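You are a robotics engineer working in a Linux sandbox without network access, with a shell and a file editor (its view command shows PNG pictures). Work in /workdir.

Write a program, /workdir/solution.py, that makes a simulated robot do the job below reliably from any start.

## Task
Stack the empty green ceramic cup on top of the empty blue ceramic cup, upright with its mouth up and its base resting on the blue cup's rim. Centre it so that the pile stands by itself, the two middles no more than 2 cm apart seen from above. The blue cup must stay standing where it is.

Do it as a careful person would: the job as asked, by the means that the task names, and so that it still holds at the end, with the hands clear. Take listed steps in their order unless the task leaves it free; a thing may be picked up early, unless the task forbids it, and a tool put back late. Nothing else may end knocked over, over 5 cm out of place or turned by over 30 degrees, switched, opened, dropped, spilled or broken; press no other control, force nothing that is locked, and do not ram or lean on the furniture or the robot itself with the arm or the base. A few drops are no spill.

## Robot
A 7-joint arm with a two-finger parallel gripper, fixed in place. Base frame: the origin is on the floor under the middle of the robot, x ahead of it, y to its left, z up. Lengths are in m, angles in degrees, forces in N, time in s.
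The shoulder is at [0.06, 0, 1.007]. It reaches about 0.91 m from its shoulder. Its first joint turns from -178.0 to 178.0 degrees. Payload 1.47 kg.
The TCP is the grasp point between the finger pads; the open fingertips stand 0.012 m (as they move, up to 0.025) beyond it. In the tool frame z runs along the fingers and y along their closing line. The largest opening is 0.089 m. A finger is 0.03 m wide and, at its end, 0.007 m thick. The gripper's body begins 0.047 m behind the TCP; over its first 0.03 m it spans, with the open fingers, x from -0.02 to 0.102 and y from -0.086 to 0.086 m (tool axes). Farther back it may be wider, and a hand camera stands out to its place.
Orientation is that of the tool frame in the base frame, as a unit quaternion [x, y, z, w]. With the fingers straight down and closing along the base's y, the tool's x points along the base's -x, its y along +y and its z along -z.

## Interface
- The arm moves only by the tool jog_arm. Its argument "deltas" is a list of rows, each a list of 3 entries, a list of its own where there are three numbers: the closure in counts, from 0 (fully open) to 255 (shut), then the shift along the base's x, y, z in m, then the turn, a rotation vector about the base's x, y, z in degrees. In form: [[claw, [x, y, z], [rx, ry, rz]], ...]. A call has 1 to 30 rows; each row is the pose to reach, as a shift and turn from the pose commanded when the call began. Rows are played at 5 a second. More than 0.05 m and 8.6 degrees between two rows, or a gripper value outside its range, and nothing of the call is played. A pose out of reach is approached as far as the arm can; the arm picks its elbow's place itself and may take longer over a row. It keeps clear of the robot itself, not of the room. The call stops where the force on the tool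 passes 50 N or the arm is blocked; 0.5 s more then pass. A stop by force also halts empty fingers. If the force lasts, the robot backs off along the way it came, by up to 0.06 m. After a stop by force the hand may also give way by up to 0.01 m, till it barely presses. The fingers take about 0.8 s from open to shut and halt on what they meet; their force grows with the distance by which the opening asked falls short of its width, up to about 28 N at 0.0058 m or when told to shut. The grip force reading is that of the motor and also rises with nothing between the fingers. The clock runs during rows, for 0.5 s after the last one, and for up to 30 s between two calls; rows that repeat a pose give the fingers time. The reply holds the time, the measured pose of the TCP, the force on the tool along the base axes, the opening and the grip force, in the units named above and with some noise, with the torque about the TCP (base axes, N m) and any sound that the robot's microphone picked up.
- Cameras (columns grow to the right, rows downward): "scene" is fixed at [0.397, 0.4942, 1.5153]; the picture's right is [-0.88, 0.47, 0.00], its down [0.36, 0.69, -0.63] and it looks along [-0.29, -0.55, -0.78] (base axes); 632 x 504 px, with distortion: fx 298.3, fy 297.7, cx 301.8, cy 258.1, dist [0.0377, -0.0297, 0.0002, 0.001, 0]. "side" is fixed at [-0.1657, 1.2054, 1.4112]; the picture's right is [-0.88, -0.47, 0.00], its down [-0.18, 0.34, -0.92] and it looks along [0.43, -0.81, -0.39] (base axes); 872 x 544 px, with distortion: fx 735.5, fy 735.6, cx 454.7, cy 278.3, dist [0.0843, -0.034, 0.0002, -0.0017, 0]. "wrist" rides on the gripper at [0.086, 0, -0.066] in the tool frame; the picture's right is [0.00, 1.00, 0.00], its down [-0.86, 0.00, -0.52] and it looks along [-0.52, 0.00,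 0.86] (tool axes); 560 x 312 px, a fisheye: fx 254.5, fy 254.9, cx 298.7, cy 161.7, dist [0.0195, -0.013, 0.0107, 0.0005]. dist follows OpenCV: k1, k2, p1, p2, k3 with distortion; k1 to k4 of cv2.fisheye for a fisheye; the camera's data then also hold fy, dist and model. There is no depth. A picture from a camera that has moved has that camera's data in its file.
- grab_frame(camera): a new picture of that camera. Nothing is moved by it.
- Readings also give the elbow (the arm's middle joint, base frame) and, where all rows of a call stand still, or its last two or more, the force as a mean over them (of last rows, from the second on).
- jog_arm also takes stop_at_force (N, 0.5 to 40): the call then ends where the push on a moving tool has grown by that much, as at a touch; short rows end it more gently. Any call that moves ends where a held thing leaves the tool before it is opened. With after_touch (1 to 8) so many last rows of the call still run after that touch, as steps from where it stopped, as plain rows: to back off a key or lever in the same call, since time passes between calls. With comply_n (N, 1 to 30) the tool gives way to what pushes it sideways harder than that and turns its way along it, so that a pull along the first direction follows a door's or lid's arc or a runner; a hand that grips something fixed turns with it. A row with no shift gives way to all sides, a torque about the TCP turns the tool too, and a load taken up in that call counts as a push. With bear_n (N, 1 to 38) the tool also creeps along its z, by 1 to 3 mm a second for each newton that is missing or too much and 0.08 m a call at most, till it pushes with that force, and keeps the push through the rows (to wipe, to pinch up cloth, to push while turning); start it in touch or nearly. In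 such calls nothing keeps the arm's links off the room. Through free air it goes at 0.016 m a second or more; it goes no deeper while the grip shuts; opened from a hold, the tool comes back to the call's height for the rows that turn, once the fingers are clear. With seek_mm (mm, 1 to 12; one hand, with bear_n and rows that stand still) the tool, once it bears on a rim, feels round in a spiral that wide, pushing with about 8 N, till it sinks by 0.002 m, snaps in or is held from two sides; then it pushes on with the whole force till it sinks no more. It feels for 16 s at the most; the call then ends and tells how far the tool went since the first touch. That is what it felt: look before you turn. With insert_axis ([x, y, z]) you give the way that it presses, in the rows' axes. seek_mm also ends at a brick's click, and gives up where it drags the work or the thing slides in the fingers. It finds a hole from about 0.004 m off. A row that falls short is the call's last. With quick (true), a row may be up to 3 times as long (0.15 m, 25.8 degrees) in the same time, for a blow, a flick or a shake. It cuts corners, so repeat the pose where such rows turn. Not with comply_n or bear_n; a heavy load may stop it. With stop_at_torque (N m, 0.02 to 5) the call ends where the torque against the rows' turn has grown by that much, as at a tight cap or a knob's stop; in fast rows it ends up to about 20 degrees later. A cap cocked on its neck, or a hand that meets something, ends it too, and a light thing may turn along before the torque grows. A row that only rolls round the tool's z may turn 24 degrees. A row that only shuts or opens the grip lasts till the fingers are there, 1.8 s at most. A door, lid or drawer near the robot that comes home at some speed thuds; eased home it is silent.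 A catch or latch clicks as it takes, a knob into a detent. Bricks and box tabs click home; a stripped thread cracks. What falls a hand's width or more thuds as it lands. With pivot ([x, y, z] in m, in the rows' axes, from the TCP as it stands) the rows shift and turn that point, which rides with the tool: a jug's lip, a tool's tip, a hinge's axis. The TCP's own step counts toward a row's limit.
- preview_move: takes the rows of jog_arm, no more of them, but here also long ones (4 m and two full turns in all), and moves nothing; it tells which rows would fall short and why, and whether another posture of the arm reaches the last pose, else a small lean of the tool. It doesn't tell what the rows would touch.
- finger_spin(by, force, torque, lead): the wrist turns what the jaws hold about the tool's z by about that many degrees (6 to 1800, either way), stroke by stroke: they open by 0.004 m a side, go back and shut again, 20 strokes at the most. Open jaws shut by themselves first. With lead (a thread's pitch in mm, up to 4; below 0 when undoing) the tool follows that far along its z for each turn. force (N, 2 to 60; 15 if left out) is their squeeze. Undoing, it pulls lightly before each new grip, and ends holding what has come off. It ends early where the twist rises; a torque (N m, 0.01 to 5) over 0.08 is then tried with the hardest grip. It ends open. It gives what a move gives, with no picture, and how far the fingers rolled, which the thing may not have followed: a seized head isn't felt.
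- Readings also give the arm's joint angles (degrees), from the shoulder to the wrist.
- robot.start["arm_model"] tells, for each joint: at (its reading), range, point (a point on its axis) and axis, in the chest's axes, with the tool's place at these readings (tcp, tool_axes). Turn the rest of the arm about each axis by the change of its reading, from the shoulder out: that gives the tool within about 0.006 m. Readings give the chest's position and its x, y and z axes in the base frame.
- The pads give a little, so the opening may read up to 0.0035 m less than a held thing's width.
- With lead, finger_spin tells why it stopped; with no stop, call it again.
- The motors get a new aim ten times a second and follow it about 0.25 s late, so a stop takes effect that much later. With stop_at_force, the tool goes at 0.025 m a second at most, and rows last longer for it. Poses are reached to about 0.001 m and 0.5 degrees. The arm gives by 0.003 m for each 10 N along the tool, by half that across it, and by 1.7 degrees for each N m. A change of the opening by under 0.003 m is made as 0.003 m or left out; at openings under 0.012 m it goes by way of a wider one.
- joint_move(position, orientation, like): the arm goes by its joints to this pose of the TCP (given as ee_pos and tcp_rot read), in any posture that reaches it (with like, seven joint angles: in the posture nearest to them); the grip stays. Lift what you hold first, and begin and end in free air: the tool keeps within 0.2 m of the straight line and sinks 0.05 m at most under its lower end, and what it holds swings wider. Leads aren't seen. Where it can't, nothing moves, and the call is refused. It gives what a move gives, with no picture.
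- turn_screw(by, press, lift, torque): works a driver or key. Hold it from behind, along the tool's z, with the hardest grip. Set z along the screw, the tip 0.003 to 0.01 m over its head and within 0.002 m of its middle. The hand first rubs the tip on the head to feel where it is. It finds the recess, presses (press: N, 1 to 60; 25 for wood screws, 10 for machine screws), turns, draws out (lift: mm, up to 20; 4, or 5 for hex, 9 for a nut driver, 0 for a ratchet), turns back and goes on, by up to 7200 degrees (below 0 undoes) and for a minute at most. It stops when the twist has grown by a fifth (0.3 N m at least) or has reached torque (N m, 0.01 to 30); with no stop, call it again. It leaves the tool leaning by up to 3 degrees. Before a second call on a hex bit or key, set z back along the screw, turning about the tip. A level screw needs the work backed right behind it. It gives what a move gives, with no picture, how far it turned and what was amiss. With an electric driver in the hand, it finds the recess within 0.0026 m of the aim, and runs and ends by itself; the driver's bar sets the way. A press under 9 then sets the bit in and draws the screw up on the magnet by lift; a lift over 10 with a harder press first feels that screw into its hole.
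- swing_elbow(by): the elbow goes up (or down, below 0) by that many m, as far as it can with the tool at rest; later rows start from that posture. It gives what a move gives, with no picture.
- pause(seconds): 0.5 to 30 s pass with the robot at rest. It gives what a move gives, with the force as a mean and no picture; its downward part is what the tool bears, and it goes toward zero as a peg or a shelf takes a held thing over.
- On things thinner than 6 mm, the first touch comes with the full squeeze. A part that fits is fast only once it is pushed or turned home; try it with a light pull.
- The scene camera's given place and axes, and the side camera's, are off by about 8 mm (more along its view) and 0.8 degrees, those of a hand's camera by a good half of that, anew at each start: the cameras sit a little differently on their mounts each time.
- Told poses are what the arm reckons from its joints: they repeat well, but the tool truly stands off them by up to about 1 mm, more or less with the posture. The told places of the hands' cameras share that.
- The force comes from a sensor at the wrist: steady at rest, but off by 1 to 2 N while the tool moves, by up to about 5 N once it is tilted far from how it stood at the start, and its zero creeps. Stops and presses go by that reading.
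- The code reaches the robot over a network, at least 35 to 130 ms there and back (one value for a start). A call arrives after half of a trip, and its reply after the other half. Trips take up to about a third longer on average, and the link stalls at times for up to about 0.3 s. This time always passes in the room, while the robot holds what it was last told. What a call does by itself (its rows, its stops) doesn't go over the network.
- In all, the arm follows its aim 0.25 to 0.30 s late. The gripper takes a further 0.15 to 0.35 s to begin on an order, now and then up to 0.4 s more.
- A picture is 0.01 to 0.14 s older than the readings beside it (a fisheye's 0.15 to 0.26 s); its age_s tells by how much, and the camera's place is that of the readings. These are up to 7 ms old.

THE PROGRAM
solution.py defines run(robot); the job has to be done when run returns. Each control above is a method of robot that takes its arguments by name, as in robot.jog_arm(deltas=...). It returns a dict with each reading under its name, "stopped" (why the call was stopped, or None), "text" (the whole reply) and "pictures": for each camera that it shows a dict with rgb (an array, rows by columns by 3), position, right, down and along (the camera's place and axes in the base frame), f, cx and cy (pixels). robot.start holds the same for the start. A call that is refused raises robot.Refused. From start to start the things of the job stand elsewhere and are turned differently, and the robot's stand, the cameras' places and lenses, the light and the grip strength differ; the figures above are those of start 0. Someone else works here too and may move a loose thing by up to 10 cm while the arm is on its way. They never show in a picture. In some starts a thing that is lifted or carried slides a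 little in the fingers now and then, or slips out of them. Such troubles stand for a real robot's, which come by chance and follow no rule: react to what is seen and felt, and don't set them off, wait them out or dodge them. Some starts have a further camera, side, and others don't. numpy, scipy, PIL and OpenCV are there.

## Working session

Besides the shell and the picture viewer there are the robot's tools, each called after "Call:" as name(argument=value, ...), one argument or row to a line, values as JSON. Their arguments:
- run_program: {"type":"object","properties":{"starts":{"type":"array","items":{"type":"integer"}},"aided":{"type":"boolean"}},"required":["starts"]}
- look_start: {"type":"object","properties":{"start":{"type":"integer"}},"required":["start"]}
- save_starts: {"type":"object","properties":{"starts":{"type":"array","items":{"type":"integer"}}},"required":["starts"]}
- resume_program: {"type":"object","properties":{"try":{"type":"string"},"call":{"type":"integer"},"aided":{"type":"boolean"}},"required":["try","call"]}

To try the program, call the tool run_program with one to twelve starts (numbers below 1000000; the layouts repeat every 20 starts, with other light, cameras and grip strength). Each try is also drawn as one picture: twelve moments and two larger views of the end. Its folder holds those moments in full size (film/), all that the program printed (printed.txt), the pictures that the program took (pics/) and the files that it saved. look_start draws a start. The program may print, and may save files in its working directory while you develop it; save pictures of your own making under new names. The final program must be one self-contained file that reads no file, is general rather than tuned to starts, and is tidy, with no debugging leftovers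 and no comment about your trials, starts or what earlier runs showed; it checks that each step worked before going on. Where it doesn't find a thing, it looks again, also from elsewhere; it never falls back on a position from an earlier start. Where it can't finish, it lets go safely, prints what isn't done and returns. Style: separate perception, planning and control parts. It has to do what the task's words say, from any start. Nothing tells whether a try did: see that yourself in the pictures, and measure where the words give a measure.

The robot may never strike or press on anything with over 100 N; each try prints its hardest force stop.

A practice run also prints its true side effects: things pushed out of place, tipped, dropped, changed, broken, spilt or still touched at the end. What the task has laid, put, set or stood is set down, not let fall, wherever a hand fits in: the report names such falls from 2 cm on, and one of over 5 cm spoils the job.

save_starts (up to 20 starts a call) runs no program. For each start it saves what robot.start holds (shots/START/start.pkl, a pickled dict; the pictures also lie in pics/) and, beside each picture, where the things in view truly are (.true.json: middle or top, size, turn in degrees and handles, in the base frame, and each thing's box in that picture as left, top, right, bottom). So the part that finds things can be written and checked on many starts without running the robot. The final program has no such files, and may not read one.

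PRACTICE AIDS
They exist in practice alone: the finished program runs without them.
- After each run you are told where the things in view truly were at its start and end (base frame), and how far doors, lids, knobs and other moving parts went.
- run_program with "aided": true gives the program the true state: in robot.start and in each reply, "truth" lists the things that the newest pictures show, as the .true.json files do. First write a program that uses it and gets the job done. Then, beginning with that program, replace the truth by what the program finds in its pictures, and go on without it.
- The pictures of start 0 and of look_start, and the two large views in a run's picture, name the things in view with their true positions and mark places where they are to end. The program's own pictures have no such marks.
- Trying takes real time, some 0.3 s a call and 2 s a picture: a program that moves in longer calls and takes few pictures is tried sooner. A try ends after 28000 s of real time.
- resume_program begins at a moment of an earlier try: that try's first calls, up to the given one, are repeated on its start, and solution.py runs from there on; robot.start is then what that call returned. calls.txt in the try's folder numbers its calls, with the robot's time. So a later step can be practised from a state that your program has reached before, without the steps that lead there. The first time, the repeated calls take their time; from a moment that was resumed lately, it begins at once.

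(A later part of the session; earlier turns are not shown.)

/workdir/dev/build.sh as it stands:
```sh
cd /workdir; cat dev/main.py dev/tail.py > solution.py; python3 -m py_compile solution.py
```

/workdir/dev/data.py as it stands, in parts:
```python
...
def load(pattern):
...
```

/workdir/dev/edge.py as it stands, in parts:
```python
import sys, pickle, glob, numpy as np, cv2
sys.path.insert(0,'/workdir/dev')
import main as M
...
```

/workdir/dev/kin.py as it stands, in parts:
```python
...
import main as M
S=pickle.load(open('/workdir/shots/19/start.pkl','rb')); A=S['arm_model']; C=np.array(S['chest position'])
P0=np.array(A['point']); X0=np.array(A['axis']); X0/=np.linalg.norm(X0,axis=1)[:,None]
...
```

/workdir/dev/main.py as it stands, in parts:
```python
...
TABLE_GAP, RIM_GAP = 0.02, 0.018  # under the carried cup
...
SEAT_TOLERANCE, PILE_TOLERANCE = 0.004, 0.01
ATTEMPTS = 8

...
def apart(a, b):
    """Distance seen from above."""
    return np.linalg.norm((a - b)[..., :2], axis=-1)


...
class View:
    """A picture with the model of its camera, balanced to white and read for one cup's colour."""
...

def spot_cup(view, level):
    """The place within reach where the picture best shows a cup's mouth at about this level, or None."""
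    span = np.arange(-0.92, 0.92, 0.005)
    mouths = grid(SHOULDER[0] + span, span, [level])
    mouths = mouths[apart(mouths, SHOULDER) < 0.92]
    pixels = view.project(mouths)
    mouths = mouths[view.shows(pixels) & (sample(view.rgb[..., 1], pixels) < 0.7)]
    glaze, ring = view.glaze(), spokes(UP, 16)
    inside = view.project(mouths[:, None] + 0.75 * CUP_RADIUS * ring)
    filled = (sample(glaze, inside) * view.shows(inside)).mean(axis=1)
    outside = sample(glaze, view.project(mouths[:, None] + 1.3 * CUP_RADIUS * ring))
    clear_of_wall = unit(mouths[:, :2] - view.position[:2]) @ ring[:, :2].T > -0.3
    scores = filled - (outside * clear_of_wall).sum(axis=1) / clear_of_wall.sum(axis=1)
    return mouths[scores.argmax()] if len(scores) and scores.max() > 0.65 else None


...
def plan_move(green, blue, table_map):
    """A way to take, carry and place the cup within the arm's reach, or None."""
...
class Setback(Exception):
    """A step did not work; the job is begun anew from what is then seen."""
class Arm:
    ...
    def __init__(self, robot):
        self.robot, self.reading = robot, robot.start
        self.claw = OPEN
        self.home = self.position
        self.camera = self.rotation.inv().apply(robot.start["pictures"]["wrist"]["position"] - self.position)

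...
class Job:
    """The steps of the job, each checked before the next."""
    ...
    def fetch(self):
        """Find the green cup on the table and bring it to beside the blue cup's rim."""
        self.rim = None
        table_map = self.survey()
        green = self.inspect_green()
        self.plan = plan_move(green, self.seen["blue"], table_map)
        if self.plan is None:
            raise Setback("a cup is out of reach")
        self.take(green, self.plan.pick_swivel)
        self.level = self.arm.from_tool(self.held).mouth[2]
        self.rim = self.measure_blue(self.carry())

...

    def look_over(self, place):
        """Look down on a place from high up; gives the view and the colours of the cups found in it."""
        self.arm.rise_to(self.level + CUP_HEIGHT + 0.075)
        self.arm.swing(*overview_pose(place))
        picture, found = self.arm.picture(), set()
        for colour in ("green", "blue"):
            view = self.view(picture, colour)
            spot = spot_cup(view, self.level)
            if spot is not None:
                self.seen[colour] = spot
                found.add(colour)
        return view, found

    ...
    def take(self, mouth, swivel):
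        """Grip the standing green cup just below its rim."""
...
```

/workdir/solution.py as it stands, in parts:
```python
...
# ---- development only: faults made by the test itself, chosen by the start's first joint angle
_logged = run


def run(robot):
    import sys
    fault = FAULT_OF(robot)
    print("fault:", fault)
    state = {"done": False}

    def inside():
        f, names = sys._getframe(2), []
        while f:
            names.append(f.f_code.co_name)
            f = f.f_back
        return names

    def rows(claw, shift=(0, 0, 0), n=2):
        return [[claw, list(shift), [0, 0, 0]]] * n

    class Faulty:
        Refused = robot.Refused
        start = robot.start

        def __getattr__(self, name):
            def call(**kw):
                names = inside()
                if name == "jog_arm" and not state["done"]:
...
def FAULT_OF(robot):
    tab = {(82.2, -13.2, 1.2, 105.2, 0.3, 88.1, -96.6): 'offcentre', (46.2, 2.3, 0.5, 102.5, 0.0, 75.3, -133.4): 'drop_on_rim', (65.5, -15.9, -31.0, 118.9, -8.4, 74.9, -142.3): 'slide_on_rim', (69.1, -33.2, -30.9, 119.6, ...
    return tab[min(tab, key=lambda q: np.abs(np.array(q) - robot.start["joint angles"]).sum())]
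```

Call:
run_program(
  starts=[0,1,2,3,4,10,8,6,17],
  aided=true,
)

```text
start 0: the program ran to its end; ended at 106 s after 76 calls; force stops 0; side effects: none; picture: runs/011_start0/film.png
truly, at the start (base frame, m): pencil pot middle [0.296, 0.412, 0.802], turned -176.0 degrees; paint brush pot middle [0.583, 0.27, 0.802], turned -65.0 degrees
truly, at the end (base frame, m): pencil pot middle [0.582, 0.271, 0.887], turned 129.0 degrees; paint brush pot middle [0.583, 0.27, 0.802], turned -65.0 degrees; press-out ring middle [0.585, 0.458, 0.775], turned -45.0 degrees; backing card middle [0.785, 0.311, 0.761], turned -41.0 degrees
truly, parts that move: board clip turns from 0 (shut) to 28 (open) degrees: -0 at the start, -0 to -0 on the way, -0 at the end; press screw turns from 0 (shut) to 1800 (open) degrees: 0 at the start, 0 to 0 on the way, 0 at the end; press yoke slides from 0 (shut) to 60 (open) mm: 0 at the start, 0 to 0 on the way, 0 at the end; press platen slides from 0 (shut) to 14 (open) mm: -0 at the start, -0 to -0 on the way, -0 at the end
fault: offcentre
Setback: the green cup has slid too far in the fingers.
Setback: the green cup is not seen centred on the blue one.
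Done: the green cup stands on the blue cup, 0.4 mm off its middle.

start 1: the program ran to its end; ended at 55 s after 36 calls; force stops 0; side effects: none; picture: runs/011_start1/film.png
truly, at the start (base frame, m): pencil pot middle [0.35, 0.465, 0.802], turned -3.0 degrees; paint brush pot middle [0.587, 0.32, 0.802], turned 2.0 degrees; press-out ring middle [0.621, 0.494, 0.775], turned -45.0 degrees
truly, at the end (base frame, m): pencil pot middle [0.586, 0.322, 0.887], turned -30.0 degrees; paint brush pot middle [0.587, 0.32, 0.802], turned 2.0 degrees; press-out ring middle [0.621, 0.494, 0.775], turned -45.0 degrees; backing card middle [0.82, 0.347, 0.761], turned -41.0 degrees
truly, parts that move: board clip turns from 0 (shut) to 28 (open) degrees: -0 at the start, -0 to -0 on the way, -0 at the end; press screw turns from 0 (shut) to 1800 (open) degrees: 0 at the start, 0 to 0 on the way, 0 at the end; press yoke slides from 0 (shut) to 60 (open) mm: 0 at the start, 0 to 0 on the way, 0 at the end
fault: drop_on_rim
Setback: the green cup is not in the fingers.
Done: the green cup stands on the blue cup, 2.0 mm off its middle.

start 2: the program ran to its end; ended at 138 s after 87 calls; force stops 0; side effects: none; picture: runs/011_start2/film.png
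truly, at the start (base frame, m): pencil pot middle [0.328, 0.58, 0.802], turned -132.0 degrees; paint brush pot middle [0.433, 0.279, 0.802], turned -136.0 degrees; press-out ring middle [0.585, 0.458, 0.775], turned -45.0 degrees
truly, at the end (base frame, m): pencil pot middle [0.433, 0.28, 0.887], turned -151.0 degrees; paint brush pot middle [0.433, 0.28, 0.802], turned -135.0 degrees; press-out ring middle [0.585, 0.458, 0.775], turned -45.0 degrees
truly, parts that move: board clip turns from 0 (shut) to 28 (open) degrees: -0 at the start, -0 to -0 on the way, -0 at the end
fault: slide_on_rim
Setback: the green cup has moved.
Setback: the green cup has slid too far in the fingers.
Setback: the green cup has slid too far in the fingers.
Done: the green cup stands on the blue cup, 1.1 mm off its middle.

start 3: the program ran to its end; ended at 100 s after 75 calls; force stops 0; side effects: pencil pot tipped; pencil pot was dropped, not set down; picture: runs/011_start3/film.png
truly, at the start (base frame, m): pencil pot middle [0.523, 0.365, 0.802], turned -46.0 degrees; paint brush pot middle [0.535, 0.183, 0.802], turned 38.0 degrees
truly, at the end (base frame, m): pencil pot middle [0.477, 0.219, 0.787], turned -44.0 degrees; paint brush pot middle [0.534, 0.182, 0.802], turned 40.0 degrees; press-out ring middle [0.621, 0.494, 0.775], turned -45.0 degrees; backing card middle [0.82, 0.347, 0.761], turned -41.0 degrees
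fault: drop_high
Setback: the green cup is not in the fingers.
Setback: the green cup is not seen standing where it was.
Setback: the green cup is not seen standing where it was.
Setback: the green cup is not seen standing where it was.
Setback: the green cup is not seen standing where it was.
Setback: the green cup is not seen standing where it was.
Setback: the green cup is not seen standing where it was.
Setback: the green cup is not seen standing where it was.
Not done: the green cup does not stand on the blue cup.

start 4: the program ran to its end; ended at 106 s after 74 calls; force stops 0; side effects: none; picture: runs/011_start4/film.png
truly, at the start (base frame, m): pencil pot middle [0.387, 0.543, 0.802], turned 86.0 degrees; paint brush pot middle [0.739, 0.261, 0.802], turned 84.0 degrees
truly, at the end (base frame, m): pencil pot middle [0.74, 0.263, 0.887], turned 91.0 degrees; paint brush pot middle [0.739, 0.261, 0.802], turned 84.0 degrees; backing card middle [0.82, 0.347, 0.761], turned -41.0 degrees; press screw middle [1.008, 0.195, 1.0], turned to 0.0 degrees (shut 0.0, open 1800.0); press-out ring middle [0.621, 0.494, 0.775], turned -45.0 degrees; press yoke middle [1.018, 0.205, 0.87], slid to 0.0 (shut 0.0, open 0.06); press platen middle [1.018, 0.205, 0.844], slid to -0.0 (shut 0.0, open 0.014); glue jar lid middle [0.855, 0.524, 0.817], turned -35.0 degrees
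truly, parts that move: board clip turns from 0 (shut) to 28 (open) degrees: -0 at the start, -0 to -0 on the way, -0 at the end; press platen slides from 0 (shut) to 14 (open) mm: -0 at the start, -0 to -0 on the way, -0 at the end; press yoke slides from 0 (shut) to 60 (open) mm: 0 at the start, 0 to 0 on the way, 0 at the end; press screw turns from 0 (shut) to 1800 (open) degrees: 0 at the start, 0 to 0 on the way, 0 at the end; glue gun trigger turns from 0 (shut) to 16 (open) degrees: -0 at the start, -0 to -0 on the way, -0 at the end; hot-melt stick slides from 0 (shut) to 64 (open) mm: 0 at the start, 0 to 0 on the way, 0 at the end; glue gun switch slides from 0 (shut) to 7 (open) mm: 0 at the start, 0 to 0 on the way, 0 at the end
fault: blind_seat
Setback: the green cup sits in the fingers in an unknown way.
Done: the green cup stands on the blue cup, 1.4 mm off its middle.

start 10: the program ran to its end; ended at 81 s after 56 calls; force stops 0; side effects: none; picture: runs/011_start10/film.png
truly, at the start (base frame, m): pencil pot middle [0.32, 0.507, 0.802], turned -44.0 degrees; paint brush pot middle [0.765, 0.104, 0.802], turned -165.0 degrees; press-out ring middle [0.656, 0.458, 0.775], turned -45.0 degrees
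truly, at the end (base frame, m): pencil pot middle [0.764, 0.105, 0.887], turned -74.0 degrees; paint brush pot middle [0.765, 0.104, 0.802], turned -165.0 degrees; press screw middle [1.043, 0.16, 1.0], turned to 0.0 degrees (shut 0.0, open 1800.0); backing card middle [0.855, 0.311, 0.761], turned -41.0 degrees; press yoke middle [1.054, 0.17, 0.87], slid to 0.0 (shut 0.0, open 0.06)
truly, parts that move: board clip turns from 0 (shut) to 28 (open) degrees: -0 at the start, -0 to -0 on the way, -0 at the end; press platen slides from 0 (shut) to 14 (open) mm: -0 at the start, -0 to -0 on the way, -0 at the end; press yoke slides from 0 (shut) to 60 (open) mm: 0 at the start, 0 to 0 on the way, 0 at the end; press screw turns from 0 (shut) to 1800 (open) degrees: 0 at the start, 0 to 0 on the way, 0 at the end
fault: nohint
Setback: the green cup is not seen standing where it was.
Done: the green cup stands on the blue cup, 1.1 mm off its middle.

start 8: the program ran to its end; ended at 18 s after 14 calls; force stops 0; side effects: none; picture: runs/011_start8/film.png
truly, at the start (base frame, m): pencil pot middle [0.372, 0.427, 0.802], turned -89.0 degrees; paint brush pot middle [0.616, 0.164, 0.802], turned 123.0 degrees; press-out ring middle [0.621, 0.494, 0.775], turned -45.0 degrees
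truly, at the end (base frame, m): pencil pot middle [0.372, 0.427, 0.802], turned -89.0 degrees; paint brush pot middle [0.616, 0.164, 0.802], turned 123.0 degrees
truly, parts that move: press screw turns from 0 (shut) to 1800 (open) degrees: 0 at the start, 0 to 0 on the way, 0 at the end
fault: blind
Setback: no standing blue or green cup is to be seen.
Not done: the green cup does not stand on the blue cup.

start 6: the program ran to its end; ended at 182 s after 122 calls; force stops 0; side effects: none; picture: runs/011_start6/film.png
truly, at the start (base frame, m): pencil pot middle [0.293, 0.486, 0.802], turned -99.0 degrees; paint brush pot middle [0.792, 0.262, 0.802], turned 80.0 degrees
truly, at the end (base frame, m): pencil pot middle [0.791, 0.26, 0.887], turned -110.0 degrees; paint brush pot middle [0.792, 0.262, 0.802], turned 80.0 degrees; press screw middle [1.043, 0.23, 1.0], turned to 0.0 degrees (shut 0.0, open 1800.0); backing card middle [0.856, 0.382, 0.761], turned -41.0 degrees; press-out ring middle [0.656, 0.529, 0.775], turned -45.0 degrees; press yoke middle [1.054, 0.24, 0.87], slid to 0.0 (shut 0.0, open 0.06); press platen middle [1.054, 0.24, 0.844], slid to -0.0 (shut 0.0, open 0.014)
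truly, parts that move: board clip turns from 0 (shut) to 28 (open) degrees: -0 at the start, -0 to -0 on the way, -0 at the end; press platen slides from 0 (shut) to 14 (open) mm: -0 at the start, -0 to -0 on the way, -0 at the end; press yoke slides from 0 (shut) to 60 (open) mm: 0 at the start, 0 to 0 on the way, 0 at the end; press screw turns from 0 (shut) to 1800 (open) degrees: 0 at the start, 0 to 0 on the way, 0 at the end; glue gun trigger turns from 0 (shut) to 16 (open) degrees: -0 at the start, -0 to -0 on the way, -0 at the end; hot-melt stick slides from 0 (shut) to 64 (open) mm: 0 at the start, 0 to 0 on the way, 0 at the end; glue gun switch slides from 0 (shut) to 7 (open) mm: 0 at the start, 0 to 0 on the way, 0 at the end
fault: offcentre
Setback: the green cup has slid too far in the fingers.
Setback: the green cup has slid too far in the fingers.
Setback: the green cup has slid too far in the fingers.
Setback: the green cup is not seen centred on the blue one.
Done: the green cup stands on the blue cup, 1.0 mm off its middle.

start 17: the program ran to its end; ended at 110 s after 68 calls; force stops 0; side effects: none; picture: runs/011_start17/film.png
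truly, at the start (base frame, m): pencil pot middle [0.526, 0.352, 0.802], turned 164.0 degrees; paint brush pot middle [0.433, 0.297, 0.802], turned 67.0 degrees
truly, at the end (base frame, m): pencil pot middle [0.433, 0.297, 0.887], turned 140.0 degrees; paint brush pot middle [0.433, 0.297, 0.802], turned 67.0 degrees
fault: drop_high
Setback: the green cup is not seen standing where it was.
Setback: the green cup is not in the fingers.
Done: the green cup stands on the blue cup, 0.6 mm off its middle.
```

```bash
cd /workdir && cat > dev/hold.py <<'EOF'
import pickle, sys, numpy as np
from scipy.spatial.transform import Rotation as R
np.set_printoptions(precision=1, suppress=True, linewidth=200)
for d in sys.argv[1:]:
    log=pickle.load(open(d+'/log.pkl','rb')); m=pickle.load(open(d+'/mount.pkl','rb')); best={}
    for i,c,mouth,axis,sup in m['fits']:
        if c=='green' and 'measure_hold' in log[i][0] and (i not in best or sup>best[i][2]): best[i]=(mouth,axis,sup)
    print(d)
    for i,(mouth,axis,sup) in best.items():
        tag,rep,last=log[i]; t={x['name']:x for x in rep['truth']}.get('pencil pot')
        p=np.array(last['ee_pos'])
        print('  %3d %-12s z=%.3f est %s lean %4.1f sup %.2f | true %s lean %s'%(i,'/'.join(tag.split('/')[:2])[-12:],p[2],1000*(mouth-0.0425*axis-p),np.degrees(np.arccos(axis[2])),sup,t and 1000*(np.array(t['centre'])-p),t and t['tilt']))
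EOF
python3 dev/hold.py runs/011_start6 runs/011_start2 | cut -c1-120
```

```text
runs/011_start6
   15 fetch/take   z=0.821 est [  0.4   0.3 -17.4] lean  0.3 sup 0.85 | true [  0.3  -0.5 -19.4] lean 0
   17 fetch/take   z=0.821 est [  0.7   0.5 -16.6] lean  0.2 sup 0.75 | true [  0.3   0.5 -18.3] lean 0
   19 fetch/carry  z=0.841 est [  0.2   0.3 -17.1] lean  0.1 sup 0.73 | true [  0.3  -0.2 -18.9] lean 0
   21 fetch/carry  z=0.842 est [ -0.    0.3 -16.9] lean  0.3 sup 0.75 | true [  0.1   0.1 -18.1] lean 0
   23 fetch/carry  z=0.842 est [-11.2  -3.4 -38. ] lean  0.3 sup 0.84 | true [-11.6  -3.7 -38.8] lean 0
   40 fetch/take   z=0.821 est [ -0.5   0.4 -17.4] lean  0.2 sup 0.91 | true [ -0.8   0.3 -19.4] lean 0
   42 fetch/take   z=0.822 est [ -0.3   0.2 -17.5] lean  0.4 sup 0.77 | true [ -0.7   0.2 -18.6] lean 0
   44 fetch/carry  z=0.842 est [  0.1   0.1 -38.1] lean  0.2 sup 0.80 | true [ -0.3   0.  -39. ] lean 0
   59 fetch/take   z=0.820 est [ -0.7   0.2 -16.7] lean  0.3 sup 0.93 | true [ -0.9   0.1 -18.3] lean 0
   61 fetch/take   z=0.821 est [ -0.4   0.3 -16.6] lean  0.2 sup 0.76 | true [ -0.8   0.1 -17.5] lean 0
   63 fetch/carry  z=0.841 est [  0.   -0.  -14.9] lean  0.5 sup 0.72 | true [ -0.8   0.3 -17.7] lean 0
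   65 fetch/carry  z=0.839 est [-15.2  -1.9 -35.3] lean  0.3 sup 0.84 | true [-15.9  -1.6 -36. ] lean 0
   80 fetch/take   z=0.821 est [  0.2  -0.4 -17.9] lean  0.4 sup 0.95 | true [ -0.8   0.7 -19.1] lean 0
   82 fetch/take   z=0.821 est [  0.4  -0.1 -16.1] lean  0.3 sup 0.71 | true [ -0.7   0.  -17.9] lean 0
   84 fetch/carry  z=0.841 est [  0.2   0.5 -16.1] lean  0.2 sup 0.78 | true [  0.1   0.8 -17.9] lean 0
   86 fetch/carry  z=0.841 est [ -0.3   0.1 -16.3] lean  0.4 sup 0.70 | true [ -1.3   0.6 -19.2] lean 0
   88 fetch/carry  z=0.841 est [ -0.    0.5 -14.8] lean  0.2 sup 0.67 | true [ -0.7   1.  -19. ] lean 1
   90 fetch/carry  z=0.840 est [  0.2   0.8 -17. ] lean  0.3 sup 0.73 | true [ -0.2   1.2 -18.6] lean 0
   92 fetch/carry  z=0.925 est [  0.    0.5 -16.9] lean  0.2 sup 0.69 | true [  0.1   0.9 -18.8] lean 0
   94 seat/bring   z=0.924 est [  0.5   0.4 -16.9] lean  0.1 sup 0.68 | true [  0.    0.8 -19.2] lean 0
   96 t/check_hold z=0.907 est [  0.8   1.3 -16.4] lean  0.2 sup 0.69 | true [  0.3   0.6 -18.7] lean 0
  107 measure_hold z=0.906 est [ -0.1   0.2 -17.4] lean  0.4 sup 0.83 | true [ -0.4   0.8 -18.8] lean 0
  109 e/check_hold z=0.906 est [  0.1   0.6 -16.4] lean  0.1 sup 0.67 | true [ -0.3   0.8 -17.7] lean 0
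  112 seat/bring   z=0.924 est [  0.1   0.  -17. ] lean  0.3 sup 0.71 | true [ -0.3   0.5 -17.9] lean 0
  114 t/check_hold z=0.906 est [  0.5   0.5 -16. ] lean  0.1 sup 0.69 | true [  0.2   0.6 -17.7] lean 0
runs/011_start2
   24 fetch/take   z=0.821 est [ -0.2   0.2 -16.8] lean  0.1 sup 0.99 | true [ -0.1   1.  -18.6] lean 0
   26 fetch/take   z=0.821 est [  0.2  -0.4 -17.1] lean  0.0 sup 0.81 | true [  0.1  -0.3 -18. ] lean 0
   28 fetch/carry  z=0.842 est [  0.3  -0.4 -38.6] lean  0.1 sup 0.83 | true [ -0.2  -0.5 -39.2] lean 0
   43 fetch/take   z=0.821 est [  0.6  -0.4 -17.2] lean  0.1 sup 0.99 | true [  0.1  -0.2 -18.6] lean 0
   45 fetch/take   z=0.820 est [  0.8  -0.6 -16.5] lean  0.1 sup 0.80 | true [  0.2  -0.1 -17.4] lean 0
   47 fetch/carry  z=0.841 est [  0.6  -0.3 -16.2] lean  0.0 sup 0.81 | true [  0.4  -0.4 -17.7] lean 0
   49 fetch/carry  z=0.841 est [  0.   -0.5 -38.1] lean  0.1 sup 0.77 | true [ -0.6   0.  -38.4] lean 0
   64 fetch/take   z=0.821 est [  0.6   0.  -17. ] lean  0.1 sup 0.99 | true [  0.1   0.6 -18.8] lean 0
   66 fetch/take   z=0.821 est [  0.7  -0.3 -16.9] lean  0.0 sup 0.82 | true [  0.6  -0.1 -17.9] lean 0
   68 fetch/carry  z=0.841 est [  1.1  -0.2 -16.9] lean  0.0 sup 0.82 | true [  0.8  -0.3 -18.8] lean 0
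   70 fetch/carry  z=0.841 est [  1.   -0.  -16.7] lean  0.2 sup 0.82 | true [  0.4  -0.1 -18. ] lean 0
   72 fetch/carry  z=0.923 est [  0.9  -0.4 -17.2] lean  0.2 sup 0.82 | true [  0.2   0.1 -18.5] lean 0
   74 seat/bring   z=0.925 est [  0.6  -0.4 -17.2] lean  0.4 sup 0.85 | true [ -0.1   0.3 -18.6] lean 0
   76 t/check_hold z=0.924 est [ -1.6   0.2 -36.2] lean  0.2 sup 0.91 | true [ -2.1   0.4 -36.5] lean 0
   79 seat/bring   z=0.944 est [ -1.7   0.4 -55.1] lean  0.4 sup 0.96 | true [ -1.3   1.  -55.5] lean 1
   81 t/check_hold z=0.944 est [ -1.5   0.4 -55. ] lean  0.5 sup 0.95 | true [ -1.2   1.  -55.5] lean 1
```

```bash
cd /workdir && python3 - <<'EOF'
s = open('dev/main.py').read()
def sub(old, new):
    global s
    assert s.count(old) == 1, (s.count(old), old)
    s = s.replace(old, new)
sub('''        self.plan = plan_move(green, self.seen["blue"], table_map)
        if self.plan is None:
            raise Setback("a cup is out of reach")
        self.take(green, self.plan.pick_swivel)
''', '''        plan = plan_move(green, self.seen["blue"], table_map)
        if plan is None:
            raise Setback("a cup is out of reach")
        self.plan = plan
        self.take(green, plan.pick_swivel)
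''')
sub('ATTEMPTS = 8', 'ATTEMPTS = 10')
open('dev/main.py', 'w').write(s)
EOF
cat > dev/fp.py <<'EOF'
import sys, pickle, glob, numpy as np, inspect
sys.path.insert(0,'/workdir/dev')
import main as M
from multiprocessing import Pool
src=inspect.getsource(M.spot_cup).replace('def spot_cup','def spot_all').rsplit('\n    return',1)[0]+'\n    return mouths, scores\n'
exec(src,M.__dict__)
def work(d):
    log=pickle.load(open(d+'/log.pkl','rb')); out=[]; last={}
    for i,(tag,rep,_) in enumerate(log):
        for t in rep.get('truth') or []: last[t['name']]=t
        for cam,p in (rep.get('pictures') or {}).items():
            for c,n in (('green','pencil pot'),('blue','paint brush pot')):
                if n not in last: continue
                if c=='green' and not (tag=='start' or 'look_over' in tag): continue
                if c=='blue' and not (tag=='start' or 'look_over' in tag or 'bring' in tag): continue
                m,s=M.spot_all(M.View(p,c),0.845); near=M.apart(m,np.array(last[n]['centre']))<0.03
                far=M.apart(m,np.array(last[n]['centre']))>=0.03
                out.append((c,d[-11:],i,tag[-22:],cam,s[near].max() if near.any() else -1,s[far].max() if far.any() else -1, m[far][s[far].argmax()][:2].round(2) if far.any() else None))
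    return out
with Pool(4) as P: R=sum(P.map(work,sorted(glob.glob('/workdir/runs/0[01][7890]_*')+glob.glob('/workdir/runs/011_*'))),[])
for c in ('green','blue'):
    r=[x for x in R if x[0]==c]; print(c,len(r),'highest false:')
    for x in sorted(r,key=lambda x:-x[6])[:7]: print('   ',*x[1:5],'true %.2f false %.2f'%x[5:7],x[7])
    print('  lowest true in overviews:')
    for x in sorted([x for x in r if 'look_over' in x[3]],key=lambda x:x[5])[:6]: print('   ',*x[1:5],'true %.2f false %.2f'%x[5:7])
EOF
nproc; cd dev && time python3 fp.py
```

```text
2
green 209 highest false:
    007_start19 0 start wrist true 0.99 false 0.99 [0.53 0.28]
    009_start33 0 start side true 0.53 false 0.99 [0.3  0.47]
    008_start16 0 start side true 0.58 false 0.98 [0.27 0.57]
    009_start29 0 start side true 0.98 false 0.97 [0.37 0.36]
    /007_start6 0 start side true 1.00 false 0.89 [0.29 0.52]
    /011_start6 0 start side true 1.00 false 0.89 [0.29 0.52]
    008_start15 0 start side true 0.97 false 0.83 [0.35 0.56]
  lowest true in overviews:
    011_start10 2 fetch/survey/look_over wrist true -1.00 false -1.00
    /011_start8 2 fetch/survey/look_over wrist true -1.00 false -1.00
    /011_start8 4 fetch/survey/look_over wrist true -1.00 false -1.00
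    /011_start8 6 fetch/survey/look_over wrist true -1.00 false -1.00
    /011_start8 8 fetch/survey/look_over wrist true -1.00 false -1.00
    /011_start8 10 fetch/survey/look_over wrist true -1.00 false -1.00
blue 477 highest false:
    009_start24 0 start side true 1.00 false 1.00 [0.77 0.25]
    009_start33 0 start side true 0.36 false 1.00 [0.49 0.26]
    010_start56 0 start side true 0.30 false 1.00 [0.66 0.14]
    009_start27 0 start side true 0.50 false 0.99 [0.61 0.35]
    007_start19 0 start wrist true 0.71 false 0.94 [0.58 0.36]
    010_start56 0 start scene true 1.00 false 0.87 [0.65 0.14]
    008_start15 0 start scene true 0.45 false 0.82 [0.66 0.2 ]
  lowest true in overviews:
    011_start10 2 fetch/survey/look_over wrist true -1.00 false -1.00
    /011_start8 2 fetch/survey/look_over wrist true -1.00 false -1.00
    /011_start8 4 fetch/survey/look_over wrist true -1.00 false -1.00
    /011_start8 6 fetch/survey/look_over wrist true -1.00 false -1.00
    /011_start8 8 fetch/survey/look_over wrist true -1.00 false -1.00
    /011_start8 10 fetch/survey/look_over wrist true -1.00 false -1.00
real	0m49.156s
user	1m33.011s
sys	0m3.497s
```

```bash
cd /workdir/dev && sed -i 's/far=M.apart(m,np.array(last\[n\]\[.centre.\]))>=0.03/far=M.apart(m,np.array(last[n]["centre"]))>=(0.15 if tag=="start" else 0.03)/; s/\[:7\]/[:5]/; s/if .look_over. in x\[3\]\]/if "look_over" in x[3] and x[5]>-1]/; s/\[:6\]/[:4]/' fp.py && python3 fp.py
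```

```text
green 209 highest false:
    /007_start6 0 start side true 1.00 false 0.65 [0.41 0.37]
    /011_start6 0 start side true 1.00 false 0.65 [0.41 0.37]
    008_start15 0 start side true 0.97 false 0.63 [0.44 0.48]
    009_start31 0 start side true 1.00 false 0.55 [0.21 0.86]
    /007_start0 17 survey/look_over wrist true 0.76 false 0.53 [0.24 0.44]
  lowest true in overviews:
    /011_start6 33 fetch/survey/look_over wrist true 0.69 false 0.16
    011_start10 24 fetch/survey/look_over wrist true 0.75 false 0.28
    /007_start0 17 survey/look_over wrist true 0.76 false 0.53
    /007_start0 61 survey/look_over wrist true 0.76 false 0.29
blue 477 highest false:
    009_start27 0 start side true 0.50 false 0.63 [0.51 0.43]
    008_start16 25 heck_hold/measure_hold wrist true 1.00 false 0.57 [0.65 0.14]
    010_start56 0 start side true 0.30 false 0.54 [0.5  0.24]
    010_start57 19 heck_hold/measure_hold wrist true 1.00 false 0.52 [0.41 0.29]
    008_start16 27 heck_hold/measure_hold wrist true 1.00 false 0.50 [0.65 0.14]
  lowest true in overviews:
    011_start10 4 fetch/survey/look_over wrist true -0.19 false 0.13
    /011_start3 53 fetch/survey/look_over wrist true 0.71 false 0.10
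    011_start17 18 fetch/survey/look_over wrist true 0.71 false 0.23
    010_start59 2 survey/look_over wrist true 0.72 false 0.31
```

```bash
cd /workdir/dev && cat >> fp.py <<'EOF'
r=[x for x in R if x[3]!='start' and x[6]>x[5]]
print('wrong one wins:')
for x in sorted(r,key=lambda x:-x[6])[:6]: print('   ',*x[0:5],'true %.2f false %.2f'%x[5:7],x[7])
EOF
python3 fp.py | tail -7
```

```text
wrong one wins:
    blue 009_start29 32 heck_hold/measure_hold wrist true 0.34 false 0.48 [0.63 0.12]
    blue 009_start33 25 heck_hold/measure_hold wrist true 0.02 false 0.41 [0.51 0.62]
    blue 009_start29 34 heck_hold/measure_hold wrist true 0.09 false 0.40 [0.62 0.13]
    blue 008_start16 31 heck_hold/measure_hold wrist true 0.02 false 0.39 [0.64 0.56]
    blue 010_start52 30 heck_hold/measure_hold wrist true 0.13 false 0.39 [0.41 0.29]
    blue 010_start46 34 heck_hold/measure_hold wrist true -0.26 false 0.38 [0.73 0.33]
```

```bash
cd /workdir && sed -i 's/scores.max() > 0.65 else None/scores.max() > 0.6 else None/' dev/main.py && sed -n 1,48p dev/main.py && sed -n '/^# =* planning/,/^class Job/p' dev/main.py && sed -n '/^def run/,$p' dev/main.py && awk 'length>120' dev/main.py | wc -l && wc -l dev/main.py
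```

```text
"""Stack the green cup on the blue cup.

The wrist camera finds both cups and is calibrated on the green one. The hand takes that cup from
above, leaning outward for reach, carries it close over bare table, raises it beside the blue cup
and lowers it onto the rim until it is felt to rest. Its seat in the fingers is measured all the way.
"""
import copy
from contextlib import suppress
from dataclasses import dataclass

import cv2
import numpy as np
from scipy import ndimage
from scipy.optimize import least_squares
from scipy.spatial.transform import Rotation

UP = np.array([0.0, 0.0, 1.0])

# The robot (m). The wrist is given as its distance behind the TCP and its offset from the tool's axis.
SHOULDER = np.array([0.06, 0.0, 1.007])
WRIST_BEHIND, WRIST_ASIDE, WRIST_REACH = 0.247, 0.076, 0.635
CAMERA_ON_TOOL = np.array([0.086, 0.0, -0.066])
CAMERA_PITCH = 31.0
OPEN, SHUT = 0, 255

# The cups (m). The table's nominal height only guides the first search; the true one is measured.
CUP_RADIUS, CUP_HEIGHT = 0.027, 0.085
NOMINAL_TABLE = 0.76

# The circles that a cup shows from above, as (radius, depth below the mouth), and the weight of each.
OUTER, LIP, FLOOR = range(3)
CIRCLES = np.array([[0.0268, 0.0015], [0.0231, 0.001], [0.0226, 0.0785]])
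TRUST = np.array([1.0, 0.5, 1.0])
MIN_SUPPORT = 0.55

# The handling (m, degrees).
APPROACH, HOVER, GRIP_DEPTH = 0.1, 0.045, 0.025  # the TCP over, over and under the green cup's mouth
TABLE_GAP, RIM_GAP = 0.02, 0.018  # under the carried cup
STAND_OFF = 0.085  # from the blue cup's middle to where the green one is raised
REGRIP_SLIDE, MAX_SLIDE, MAX_SWING = 0.01, 0.02, 8.0  # in the fingers: near the table, once raised, anywhere
MAX_LEAN = 2.5
SEAT_TOLERANCE, PILE_TOLERANCE = 0.004, 0.01
ATTEMPTS = 10


def unit(v):
    return v / np.maximum(np.linalg.norm(v, axis=-1, keepdims=True), 1e-12)

# ========================================================================================= planning

def bearing(point, origin=SHOULDER):
    """Direction of a point seen from above, in degrees from the base's x."""
    return np.degrees(np.arctan2(point[1] - origin[1], point[0] - origin[0]))


def toward(heading):
    return np.array([np.cos(np.radians(heading)), np.sin(np.radians(heading)), 0.0])


def hand_rotation(heading, tilt):
    """Fingers down and leaning by `tilt` toward `heading`, closing level, with the camera ahead."""
    return Rotation.from_euler("ZY", [heading, -tilt], degrees=True) * Rotation.from_euler("x", 180, degrees=True)


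def reachable(position, rotation):
    along = rotation.apply([0, 0, 1.0])
    arm = position - WRIST_BEHIND * along - SHOULDER
    across = np.linalg.norm(np.cross(arm, along))
    return np.hypot(across - WRIST_ASIDE, arm @ along) < WRIST_REACH


def camera_pose(target, distance, swivel=0.0, tilt=CAMERA_PITCH):
    """The hand's pose that has the target in the middle of the picture; by default from straight above."""
    heading = bearing(target) + swivel
    rotation = hand_rotation(heading, tilt)
    sight = hand_rotation(heading, tilt - CAMERA_PITCH).apply([0, 0, 1.0])
    return target - distance * sight - rotation.apply(CAMERA_ON_TOOL), rotation


def overview_pose(place):
    """High over a place on the table, with the picture pitched so that the fingers hide none of it."""
    above = SHOULDER + toward(bearing(place)) * np.clip(apart(place, SHOULDER), 0.45, 0.66)
    rotation = hand_rotation(bearing(place), CAMERA_PITCH - 13)
    return at_level(above, place[2] + 0.42) - rotation.apply(CAMERA_ON_TOOL), rotation


def search_places(guess):
    """Places to look over for the cups: a guess, then near and far on either side of it."""
    return [guess] + [at_level(SHOULDER + radius * toward(bearing(guess) + turn), guess[2])
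                      for radius in (0.5, 0.66) for turn in (-35, 0, 35)]


def calibration_poses(mouth):
    """Views of a cup that differ by a swivel and by a tilt, which together show the camera's offset."""
    swivels = [camera_pose(mouth, 0.2, swivel=swivel) for swivel in (70, 50, 30)]
    tilts = [camera_pose(mouth, 0.2, tilt=tilt) for tilt in (3, 58)]
    return [next((pose for pose in poses if reachable(*pose)), poses[-1]) for poses in (swivels, tilts)]


def polyline(corners, step):
    """Points from the first corner to the last, at most `step` apart."""
    points = [corners[0]]
    for a, b in zip(corners, corners[1:]):
        points += list(np.linspace(a, b, int(np.ceil(apart(a, b) / step)) + 1)[1:])
    return np.array(points)


def plan_route(green, blue, table_map):
    """Corners of a way from the green cup to a stop beside the blue one, and whether it is all bare table."""
    if apart(green, blue) < STAND_OFF + 0.01:
        return [green], True
    blue = at_level(blue, green[2])
    straight = [green, blue + STAND_OFF * unit(green - blue)]
    routes = [straight]
    aside = np.cross(UP, unit(blue - green))
    for share, offset in grid([0.25, 0.5, 0.75], np.arange(-0.14, 0.15, 0.02)):
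        via = green + share * (blue - green) + offset * aside
        if apart(via, blue) > STAND_OFF + 0.02 and abs(offset) < 0.4 * apart(green, blue):
            routes.append([green, via, blue + STAND_OFF * unit(via - blue)])

    def cost(route):
        clearance = table_map.clearance(polyline(route, 0.005))
        length = apart(np.array(route[1:]), np.array(route[:-1])).sum() + 0.01 * len(route)
        return length + 2.0 * np.maximum(CUP_RADIUS + 0.02 - clearance, 0).sum()

    best = min(routes, key=cost)
    clearance = table_map.clearance(polyline(best, 0.005))
    bare = clearance.min() > min(CUP_RADIUS + 0.004, clearance[0] - 0.005)
    return (best, True) if bare else (straight, False)


def finger_room(mouth, heading, neighbour):
    """The gap between the open fingers round one cup and another cup."""
    offset = neighbour - mouth
    ahead, aside = offset @ toward(heading), abs(offset @ toward(heading + 90))
    return np.hypot(max(abs(ahead + 0.01) - 0.035, 0), max(aside - 0.068, 0)) - CUP_RADIUS


@dataclass
class Plan:
    """How the cup is moved. A swivel is the hand's heading less the bearing of the cup in it."""
    tilt: float
    pick_swivel: float
    place_swivel: float
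    stops: list  # (place, height of the cup's base over the table, swivel), up to beside the blue rim
    refuges: np.ndarray  # places on the way where the cup can be stood down


def plan_stops(route, bare, pick_swivel, place_swivel):
    """Low along a bare route, so that a slip would be a short fall; else high enough to clear a cup."""
    high = CUP_HEIGHT + RIM_GAP
    places = polyline(route, 0.1)
    swivels = np.linspace(pick_swivel, place_swivel, len(places))
    stops = [(place, TABLE_GAP if bare else high, swivel) for place, swivel in zip(places, swivels)]
    if bare:
        stops.append((places[-1], high, swivels[-1]))
    if swivels[-1] != place_swivel:
        stops.append((places[-1], high, place_swivel))
    return stops


def steady_swivel(place):
    """The least swivel at a place. Near the robot, fingers in line with the forearm make the arm singular."""
    return 45.0 * ramp(apart(place, SHOULDER), 0.7, 0.58)


def plan_move(green, blue, table_map):
    """A way to take, carry and place the cup within the arm's reach, or None."""
    route, bare = plan_route(green, blue, table_map)
    arrival = (bearing(blue, route[-1]) - bearing(blue) + 180) % 360 - 180

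    def swivels(tilt, *mouths):
        return [swivel for swivel in np.copysign(np.arange(0, 126, 5), arrival)
                if all(reachable(mouth + APPROACH * UP, hand_rotation(bearing(mouth) + swivel, tilt))
                       for mouth in mouths)]

    def steadiness(swivel, *places):
        return min(abs(swivel), max(map(steady_swivel, places)))

    for tilt in (30.0, 38.0, 46.0):
        picks = swivels(tilt, green)
        places = [swivel for swivel in swivels(tilt, route[-1], blue + CUP_HEIGHT * UP)
                  if abs(arrival - swivel) <= 60]  # keeps the blue cup in view from the last stop
        if picks and places:
            place = max(places, key=lambda swivel: (steadiness(swivel, route[-1], blue), -abs(swivel)))
            pick = max(picks, key=lambda swivel: (min(finger_room(green, bearing(green) + swivel, blue), 0.012),
                                                  steadiness(swivel, green), -abs(swivel - place)))
            return Plan(tilt, pick, place, plan_stops(route, bare, pick, place),
                        polyline(route if bare else route[:1], 0.005))
    return None


def choose_refuges(plan, hand, blue):
    """Where to stand the cup down, clear of the blue one: the nearest place on the way, then the first."""
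    room = apart(plan.refuges, blue)
    places = plan.refuges[room >= min(STAND_OFF - 0.01, room.max())]
    return places[apart(places, hand).argmin()], places[0]


def carrying_pose(held, base, swivel, tilt):
    """The hand's pose that has the held cup (given in the tool frame) upright with its base at a place."""
    rotation = hand_rotation(bearing(base) + swivel, tilt)
    rotation = Rotation.align_vectors([UP], [rotation.apply(held.axis)])[0] * rotation
    return base - rotation.apply(held.base), rotation


# ========================================================================================== control

class Setback(Exception):
    """A step did not work; the job is begun anew from what is then seen."""


class Arm:
    """Moves to absolute poses, the grip, and the wrist camera."""

    def __init__(self, robot):
        self.robot, self.reading = robot, robot.start
        self.claw = OPEN
        self.home = self.position
        self.camera = self.rotation.inv().apply(robot.start["pictures"]["wrist"]["position"] - self.position)

    @property
    def position(self):
        return np.array(self.reading["ee_pos"], float)

    @property
    def rotation(self):
        return Rotation.from_quat(self.reading["tcp_rot"])

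    @property
    def width(self):
        return self.reading["gripper_width"]

    def to_tool(self, cup):
        return Cup(self.rotation.inv().apply(cup.mouth - self.position), self.rotation.inv().apply(cup.axis))

    def from_tool(self, cup):
        return Cup(self.position + self.rotation.apply(cup.mouth), self.rotation.apply(cup.axis))

    def is_at(self, position, rotation):
        return (np.linalg.norm(position - self.position) < 0.0025
                and np.degrees((rotation * self.rotation.inv()).magnitude()) < 1.5)

    def settle(self):
        self.reading = self.robot.pause(seconds=2.0)

    def picture(self):
        """A picture from the wrist, taken with the hand at rest where it was last read."""
        for _ in range(5):
            picture = self.robot.grab_frame(camera="wrist")["pictures"]["wrist"]
            if np.linalg.norm(self.position + self.rotation.apply(self.camera) - picture["position"]) < 0.002:
                return picture
            self.settle()
        raise Setback("the arm does not come to rest")

    def jog(self, shifts, turns, **options):
        """Play rows; tells whether the call ran to its end."""
        rows = [[self.claw, list(map(float, shift)), list(map(float, turn))] for shift, turn in zip(shifts, turns)]
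        self.reading = self.robot.jog_arm(deltas=rows, **options)
        return not self.reading["stopped"]

    def grip(self, claw):
        self.claw = claw
        self.jog(np.zeros((2, 3)), np.zeros((2, 3)))

    def move(self, position, rotation, speed=0.2):
        """Go straight to a pose, easing in and out."""
        for _ in range(3):
            shift, turn = position - self.position, (rotation * self.rotation.inv()).as_rotvec(degrees=True)
            count = int(1.5 * max(np.linalg.norm(shift) / (speed / 5), np.linalg.norm(turn) / 8.0)) + 1
            way = np.linspace(0, 1, min(count, 28) + 1)[1:]
            way = (way * way * (3 - 2 * way) * min(28 / count, 1))[:, None]
            way = np.vstack([way, way[-1], way[-1]])
            if not self.jog(way * shift, way * turn):
                raise Setback(f"a move ended early ({self.reading['stopped']})")
            if count <= 28 and not self.is_at(position, rotation):
                self.settle()
            if self.is_at(position, rotation):
                return
        raise Setback("the arm does not reach a pose")

    def rise_to(self, z):
        if self.position[2] < z - 0.005:
            self.move(at_level(self.position, z), self.rotation, speed=0.12)

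    def lower(self, depth, force):
        """Go down slowly by `depth` at most; tells whether something was touched."""
        steps = np.linspace(0, depth, min(int(depth / 0.004) + 1, 30) + 1)[1:, None]
        return not self.jog(-steps * UP, 0 * steps * UP, stop_at_force=force)

    def swing(self, position, rotation):
        """Go to a pose high in free air, in a posture with the elbow up."""
        try:
            self.reading = self.robot.joint_move(position=position.tolist(), orientation=rotation.as_quat().tolist(),
                                                 like=[float(bearing(position)), -10, 0, 105, 0, 60, 0])
        except self.robot.Refused:
            self.move(position, rotation)


class Job:
def run(robot):
    job = Job(robot)
    for _ in range(ATTEMPTS):
        try:
            offset = job.attempt()
        except (Setback, robot.Refused) as setback:
            print(f"Setback: {setback}.")
            try:
                job.let_go()
            except (Setback, robot.Refused) as trouble:
                print(f"While letting go: {trouble}.")
        else:
            print(f"Done: the green cup stands on the blue cup, {1000 * offset:.1f} mm off its middle.")
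            return
    print("Not done: the green cup does not stand on the blue cup.")
0
856 dev/main.py
```

```bash
cd /workdir && python3 - <<'EOF'
import pickle, glob, numpy as np
print({tuple(np.round(np.array(s['chest position'])+s['arm_model']['point'][0],3)) for s in (pickle.load(open(f,'rb')) for f in glob.glob('shots/*/start.pkl'))})
faults = {5:'close', 13:'close', 17:'close', 11:'tilt38', 6:'tilt46'}
tab = {tuple(pickle.load(open(f'/workdir/shots/{k}/start.pkl','rb'))['joint angles']): v for k, v in faults.items()}
src = open('dev/main.py').read().replace('for tilt in (30.0, 38.0, 46.0):','for tilt in TILTS:') + open('dev/tail.py').read()
src += f'''

_logged = run


def run(robot):
    global TILTS, STAND_OFF
    tab = {tab!r}
    fault = tab[min(tab, key=lambda q: np.abs(np.array(q) - robot.start["joint angles"]).sum())]
    print("fault:", fault)
    TILTS = (float(fault[4:]),) if fault.startswith("tilt") else (30.0,)
    if fault == "close":
        STAND_OFF = 0.06
        bring = Job.bring

        def once(self, place, height, swivel):
            global STAND_OFF
            if height > TABLE_GAP:
                Job.bring = bring
                self.plan.refuges = self.plan.refuges[-1:]
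                STAND_OFF = 0.085
                raise Setback("test: stand it down close to the blue cup")
            return bring(self, place, height, swivel)
        Job.bring = once
    _logged(robot)
'''
open('solution.py','w').write(src)
EOF
python3 -m py_compile solution.py
```

```text
{(np.float64(0.06), np.float64(0.0), np.float64(1.007))}
```

Call:
run_program(
  starts=[5,13,17,11,6],
  aided=true,
)

```text
start 5: the program ran to its end; ended at 88 s after 57 calls; force stops 0; side effects: none; picture: runs/012_start5/film.png
truly, at the start (base frame, m): pencil pot middle [0.515, 0.34, 0.802], turned 114.0 degrees; paint brush pot middle [0.655, 0.177, 0.802], turned -167.0 degrees; press-out ring middle [0.656, 0.529, 0.775], turned -45.0 degrees
truly, at the end (base frame, m): pencil pot middle [0.656, 0.177, 0.887], turned 131.0 degrees; paint brush pot middle [0.656, 0.177, 0.802], turned -166.0 degrees
truly, parts that move: press platen slides from 0 (shut) to 14 (open) mm: -0 at the start, -0 to -0 on the way, -0 at the end; press yoke slides from 0 (shut) to 60 (open) mm: 0 at the start, 0 to 0 on the way, 0 at the end; press screw turns from 0 (shut) to 1800 (open) degrees: 0 at the start, 0 to 0 on the way, 0 at the end
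fault: close
Setback: test: stand it down close to the blue cup.
Done: the green cup stands on the blue cup, 1.1 mm off its middle.

start 13: the program ran to its end; ended at 100 s after 66 calls; force stops 0; side effects: none; picture: runs/012_start13/film.png
truly, at the start (base frame, m): pencil pot middle [0.322, 0.4, 0.802], turned -65.0 degrees; paint brush pot middle [0.499, 0.209, 0.802], turned -95.0 degrees
truly, at the end (base frame, m): pencil pot middle [0.501, 0.194, 0.887], turned -66.0 degrees; paint brush pot middle [0.502, 0.194, 0.802], turned -78.0 degrees
fault: close
Setback: the green cup has moved.
Setback: test: stand it down close to the blue cup.
Done: the green cup stands on the blue cup, 0.1 mm off its middle.

start 17: the program ran to its end; ended at 89 s after 53 calls; force stops 0; side effects: none; picture: runs/012_start17/film.png
truly, at the start (base frame, m): pencil pot middle [0.526, 0.352, 0.802], turned 164.0 degrees; paint brush pot middle [0.433, 0.297, 0.802], turned 67.0 degrees
truly, at the end (base frame, m): pencil pot middle [0.428, 0.287, 0.887], turned -85.0 degrees; paint brush pot middle [0.427, 0.288, 0.802], turned 53.0 degrees; press-out ring middle [0.621, 0.494, 0.775], turned -45.0 degrees
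fault: close
Setback: test: stand it down close to the blue cup.
Done: the green cup stands on the blue cup, 0.2 mm off its middle.

start 11: the program ran to its end; ended at 56 s after 36 calls; force stops 0; side effects: none; picture: runs/012_start11/film.png
truly, at the start (base frame, m): pencil pot middle [0.341, 0.407, 0.802], turned 174.0 degrees; paint brush pot middle [0.699, 0.319, 0.802], turned 99.0 degrees
truly, at the end (base frame, m): pencil pot middle [0.699, 0.32, 0.887], turned 167.0 degrees; paint brush pot middle [0.699, 0.319, 0.802], turned 99.0 degrees; press-out ring middle [0.656, 0.458, 0.775], turned -45.0 degrees; backing card middle [0.855, 0.311, 0.761], turned -41.0 degrees; glue jar lid middle [0.891, 0.488, 0.817], turned -35.0 degrees
truly, parts that move: board clip turns from 0 (shut) to 28 (open) degrees: -0 at the start, -0 to -0 on the way, -0 at the end; press screw turns from 0 (shut) to 1800 (open) degrees: 0 at the start, 0 to 0 on the way, 0 at the end; press yoke slides from 0 (shut) to 60 (open) mm: 0 at the start, 0 to 0 on the way, 0 at the end; press platen slides from 0 (shut) to 14 (open) mm: -0 at the start, -0 to -0 on the way, -0 at the end; glue gun switch slides from 0 (shut) to 7 (open) mm: 0 at the start, 0 to 0 on the way, 0 at the end; glue gun trigger turns from 0 (shut) to 16 (open) degrees: -0 at the start, -0 to -0 on the way, -0 at the end; hot-melt stick slides from 0 (shut) to 64 (open) mm: 0 at the start, 0 to 0 on the way, 0 at the end
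fault: tilt38
Done: the green cup stands on the blue cup, 0.6 mm off its middle.

start 6: the program ran to its end; ended at 187 s after 109 calls; force stops 0; side effects: pencil pot tipped; picture: runs/012_start6/film.png
truly, at the start (base frame, m): pencil pot middle [0.293, 0.486, 0.802], turned -99.0 degrees; paint brush pot middle [0.792, 0.262, 0.802], turned 80.0 degrees
truly, at the end (base frame, m): pencil pot middle [0.691, 0.284, 0.787], turned -106.0 degrees; paint brush pot middle [0.792, 0.262, 0.802], turned 80.0 degrees; backing card middle [0.856, 0.382, 0.761], turned -41.0 degrees; press screw middle [1.043, 0.23, 1.0], turned to 0.0 degrees (shut 0.0, open 1800.0); press yoke middle [1.054, 0.24, 0.87], slid to 0.0 (shut 0.0, open 0.06); press platen middle [1.054, 0.24, 0.844], slid to -0.0 (shut 0.0, open 0.014); press-out ring middle [0.656, 0.529, 0.775], turned -45.0 degrees; glue brush middle [0.98, 0.507, 0.848], turned 105.0 degrees; glue jar lid middle [0.891, 0.559, 0.817], turned -35.0 degrees; glue brush pot middle [0.962, 0.502, 0.802], turned -45.0 degrees; glue jar middle [0.891, 0.559, 0.79], turned -35.0 degrees; iron weight middle [1.039, 0.438, 0.796], turned -45.0 degrees
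truly, parts that move: board clip turns from 0 (shut) to 28 (open) degrees: -0 at the start, -0 to -0 on the way, -0 at the end; press platen slides from 0 (shut) to 14 (open) mm: -0 at the start, -0 to -0 on the way, -0 at the end; press yoke slides from 0 (shut) to 60 (open) mm: 0 at the start, 0 to 0 on the way, 0 at the end; press screw turns from 0 (shut) to 1800 (open) degrees: 0 at the start, 0 to 0 on the way, 0 at the end; glue gun switch slides from 0 (shut) to 7 (open) mm: 0 at the start, 0 to 0 on the way, 0 at the end; glue gun trigger turns from 0 (shut) to 16 (open) degrees: -0 at the start, -0 to -0 on the way, -0 at the end; hot-melt stick slides from 0 (shut) to 64 (open) mm: 0 at the start, 0 to 0 on the way, 0 at the end
fault: tilt46
Setback: the arm does not reach a pose.
While letting go: the arm does not reach a pose.
Setback: the arm does not reach a pose.
Setback: the arm does not reach a pose.
Setback: the arm does not reach a pose.
Setback: the arm does not reach a pose.
Setback: the arm does not reach a pose.
Setback: the arm does not reach a pose.
Setback: the arm does not reach a pose.
Setback: the arm does not reach a pose.
Setback: the arm does not reach a pose.
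Not done: the green cup does not stand on the blue cup.
```

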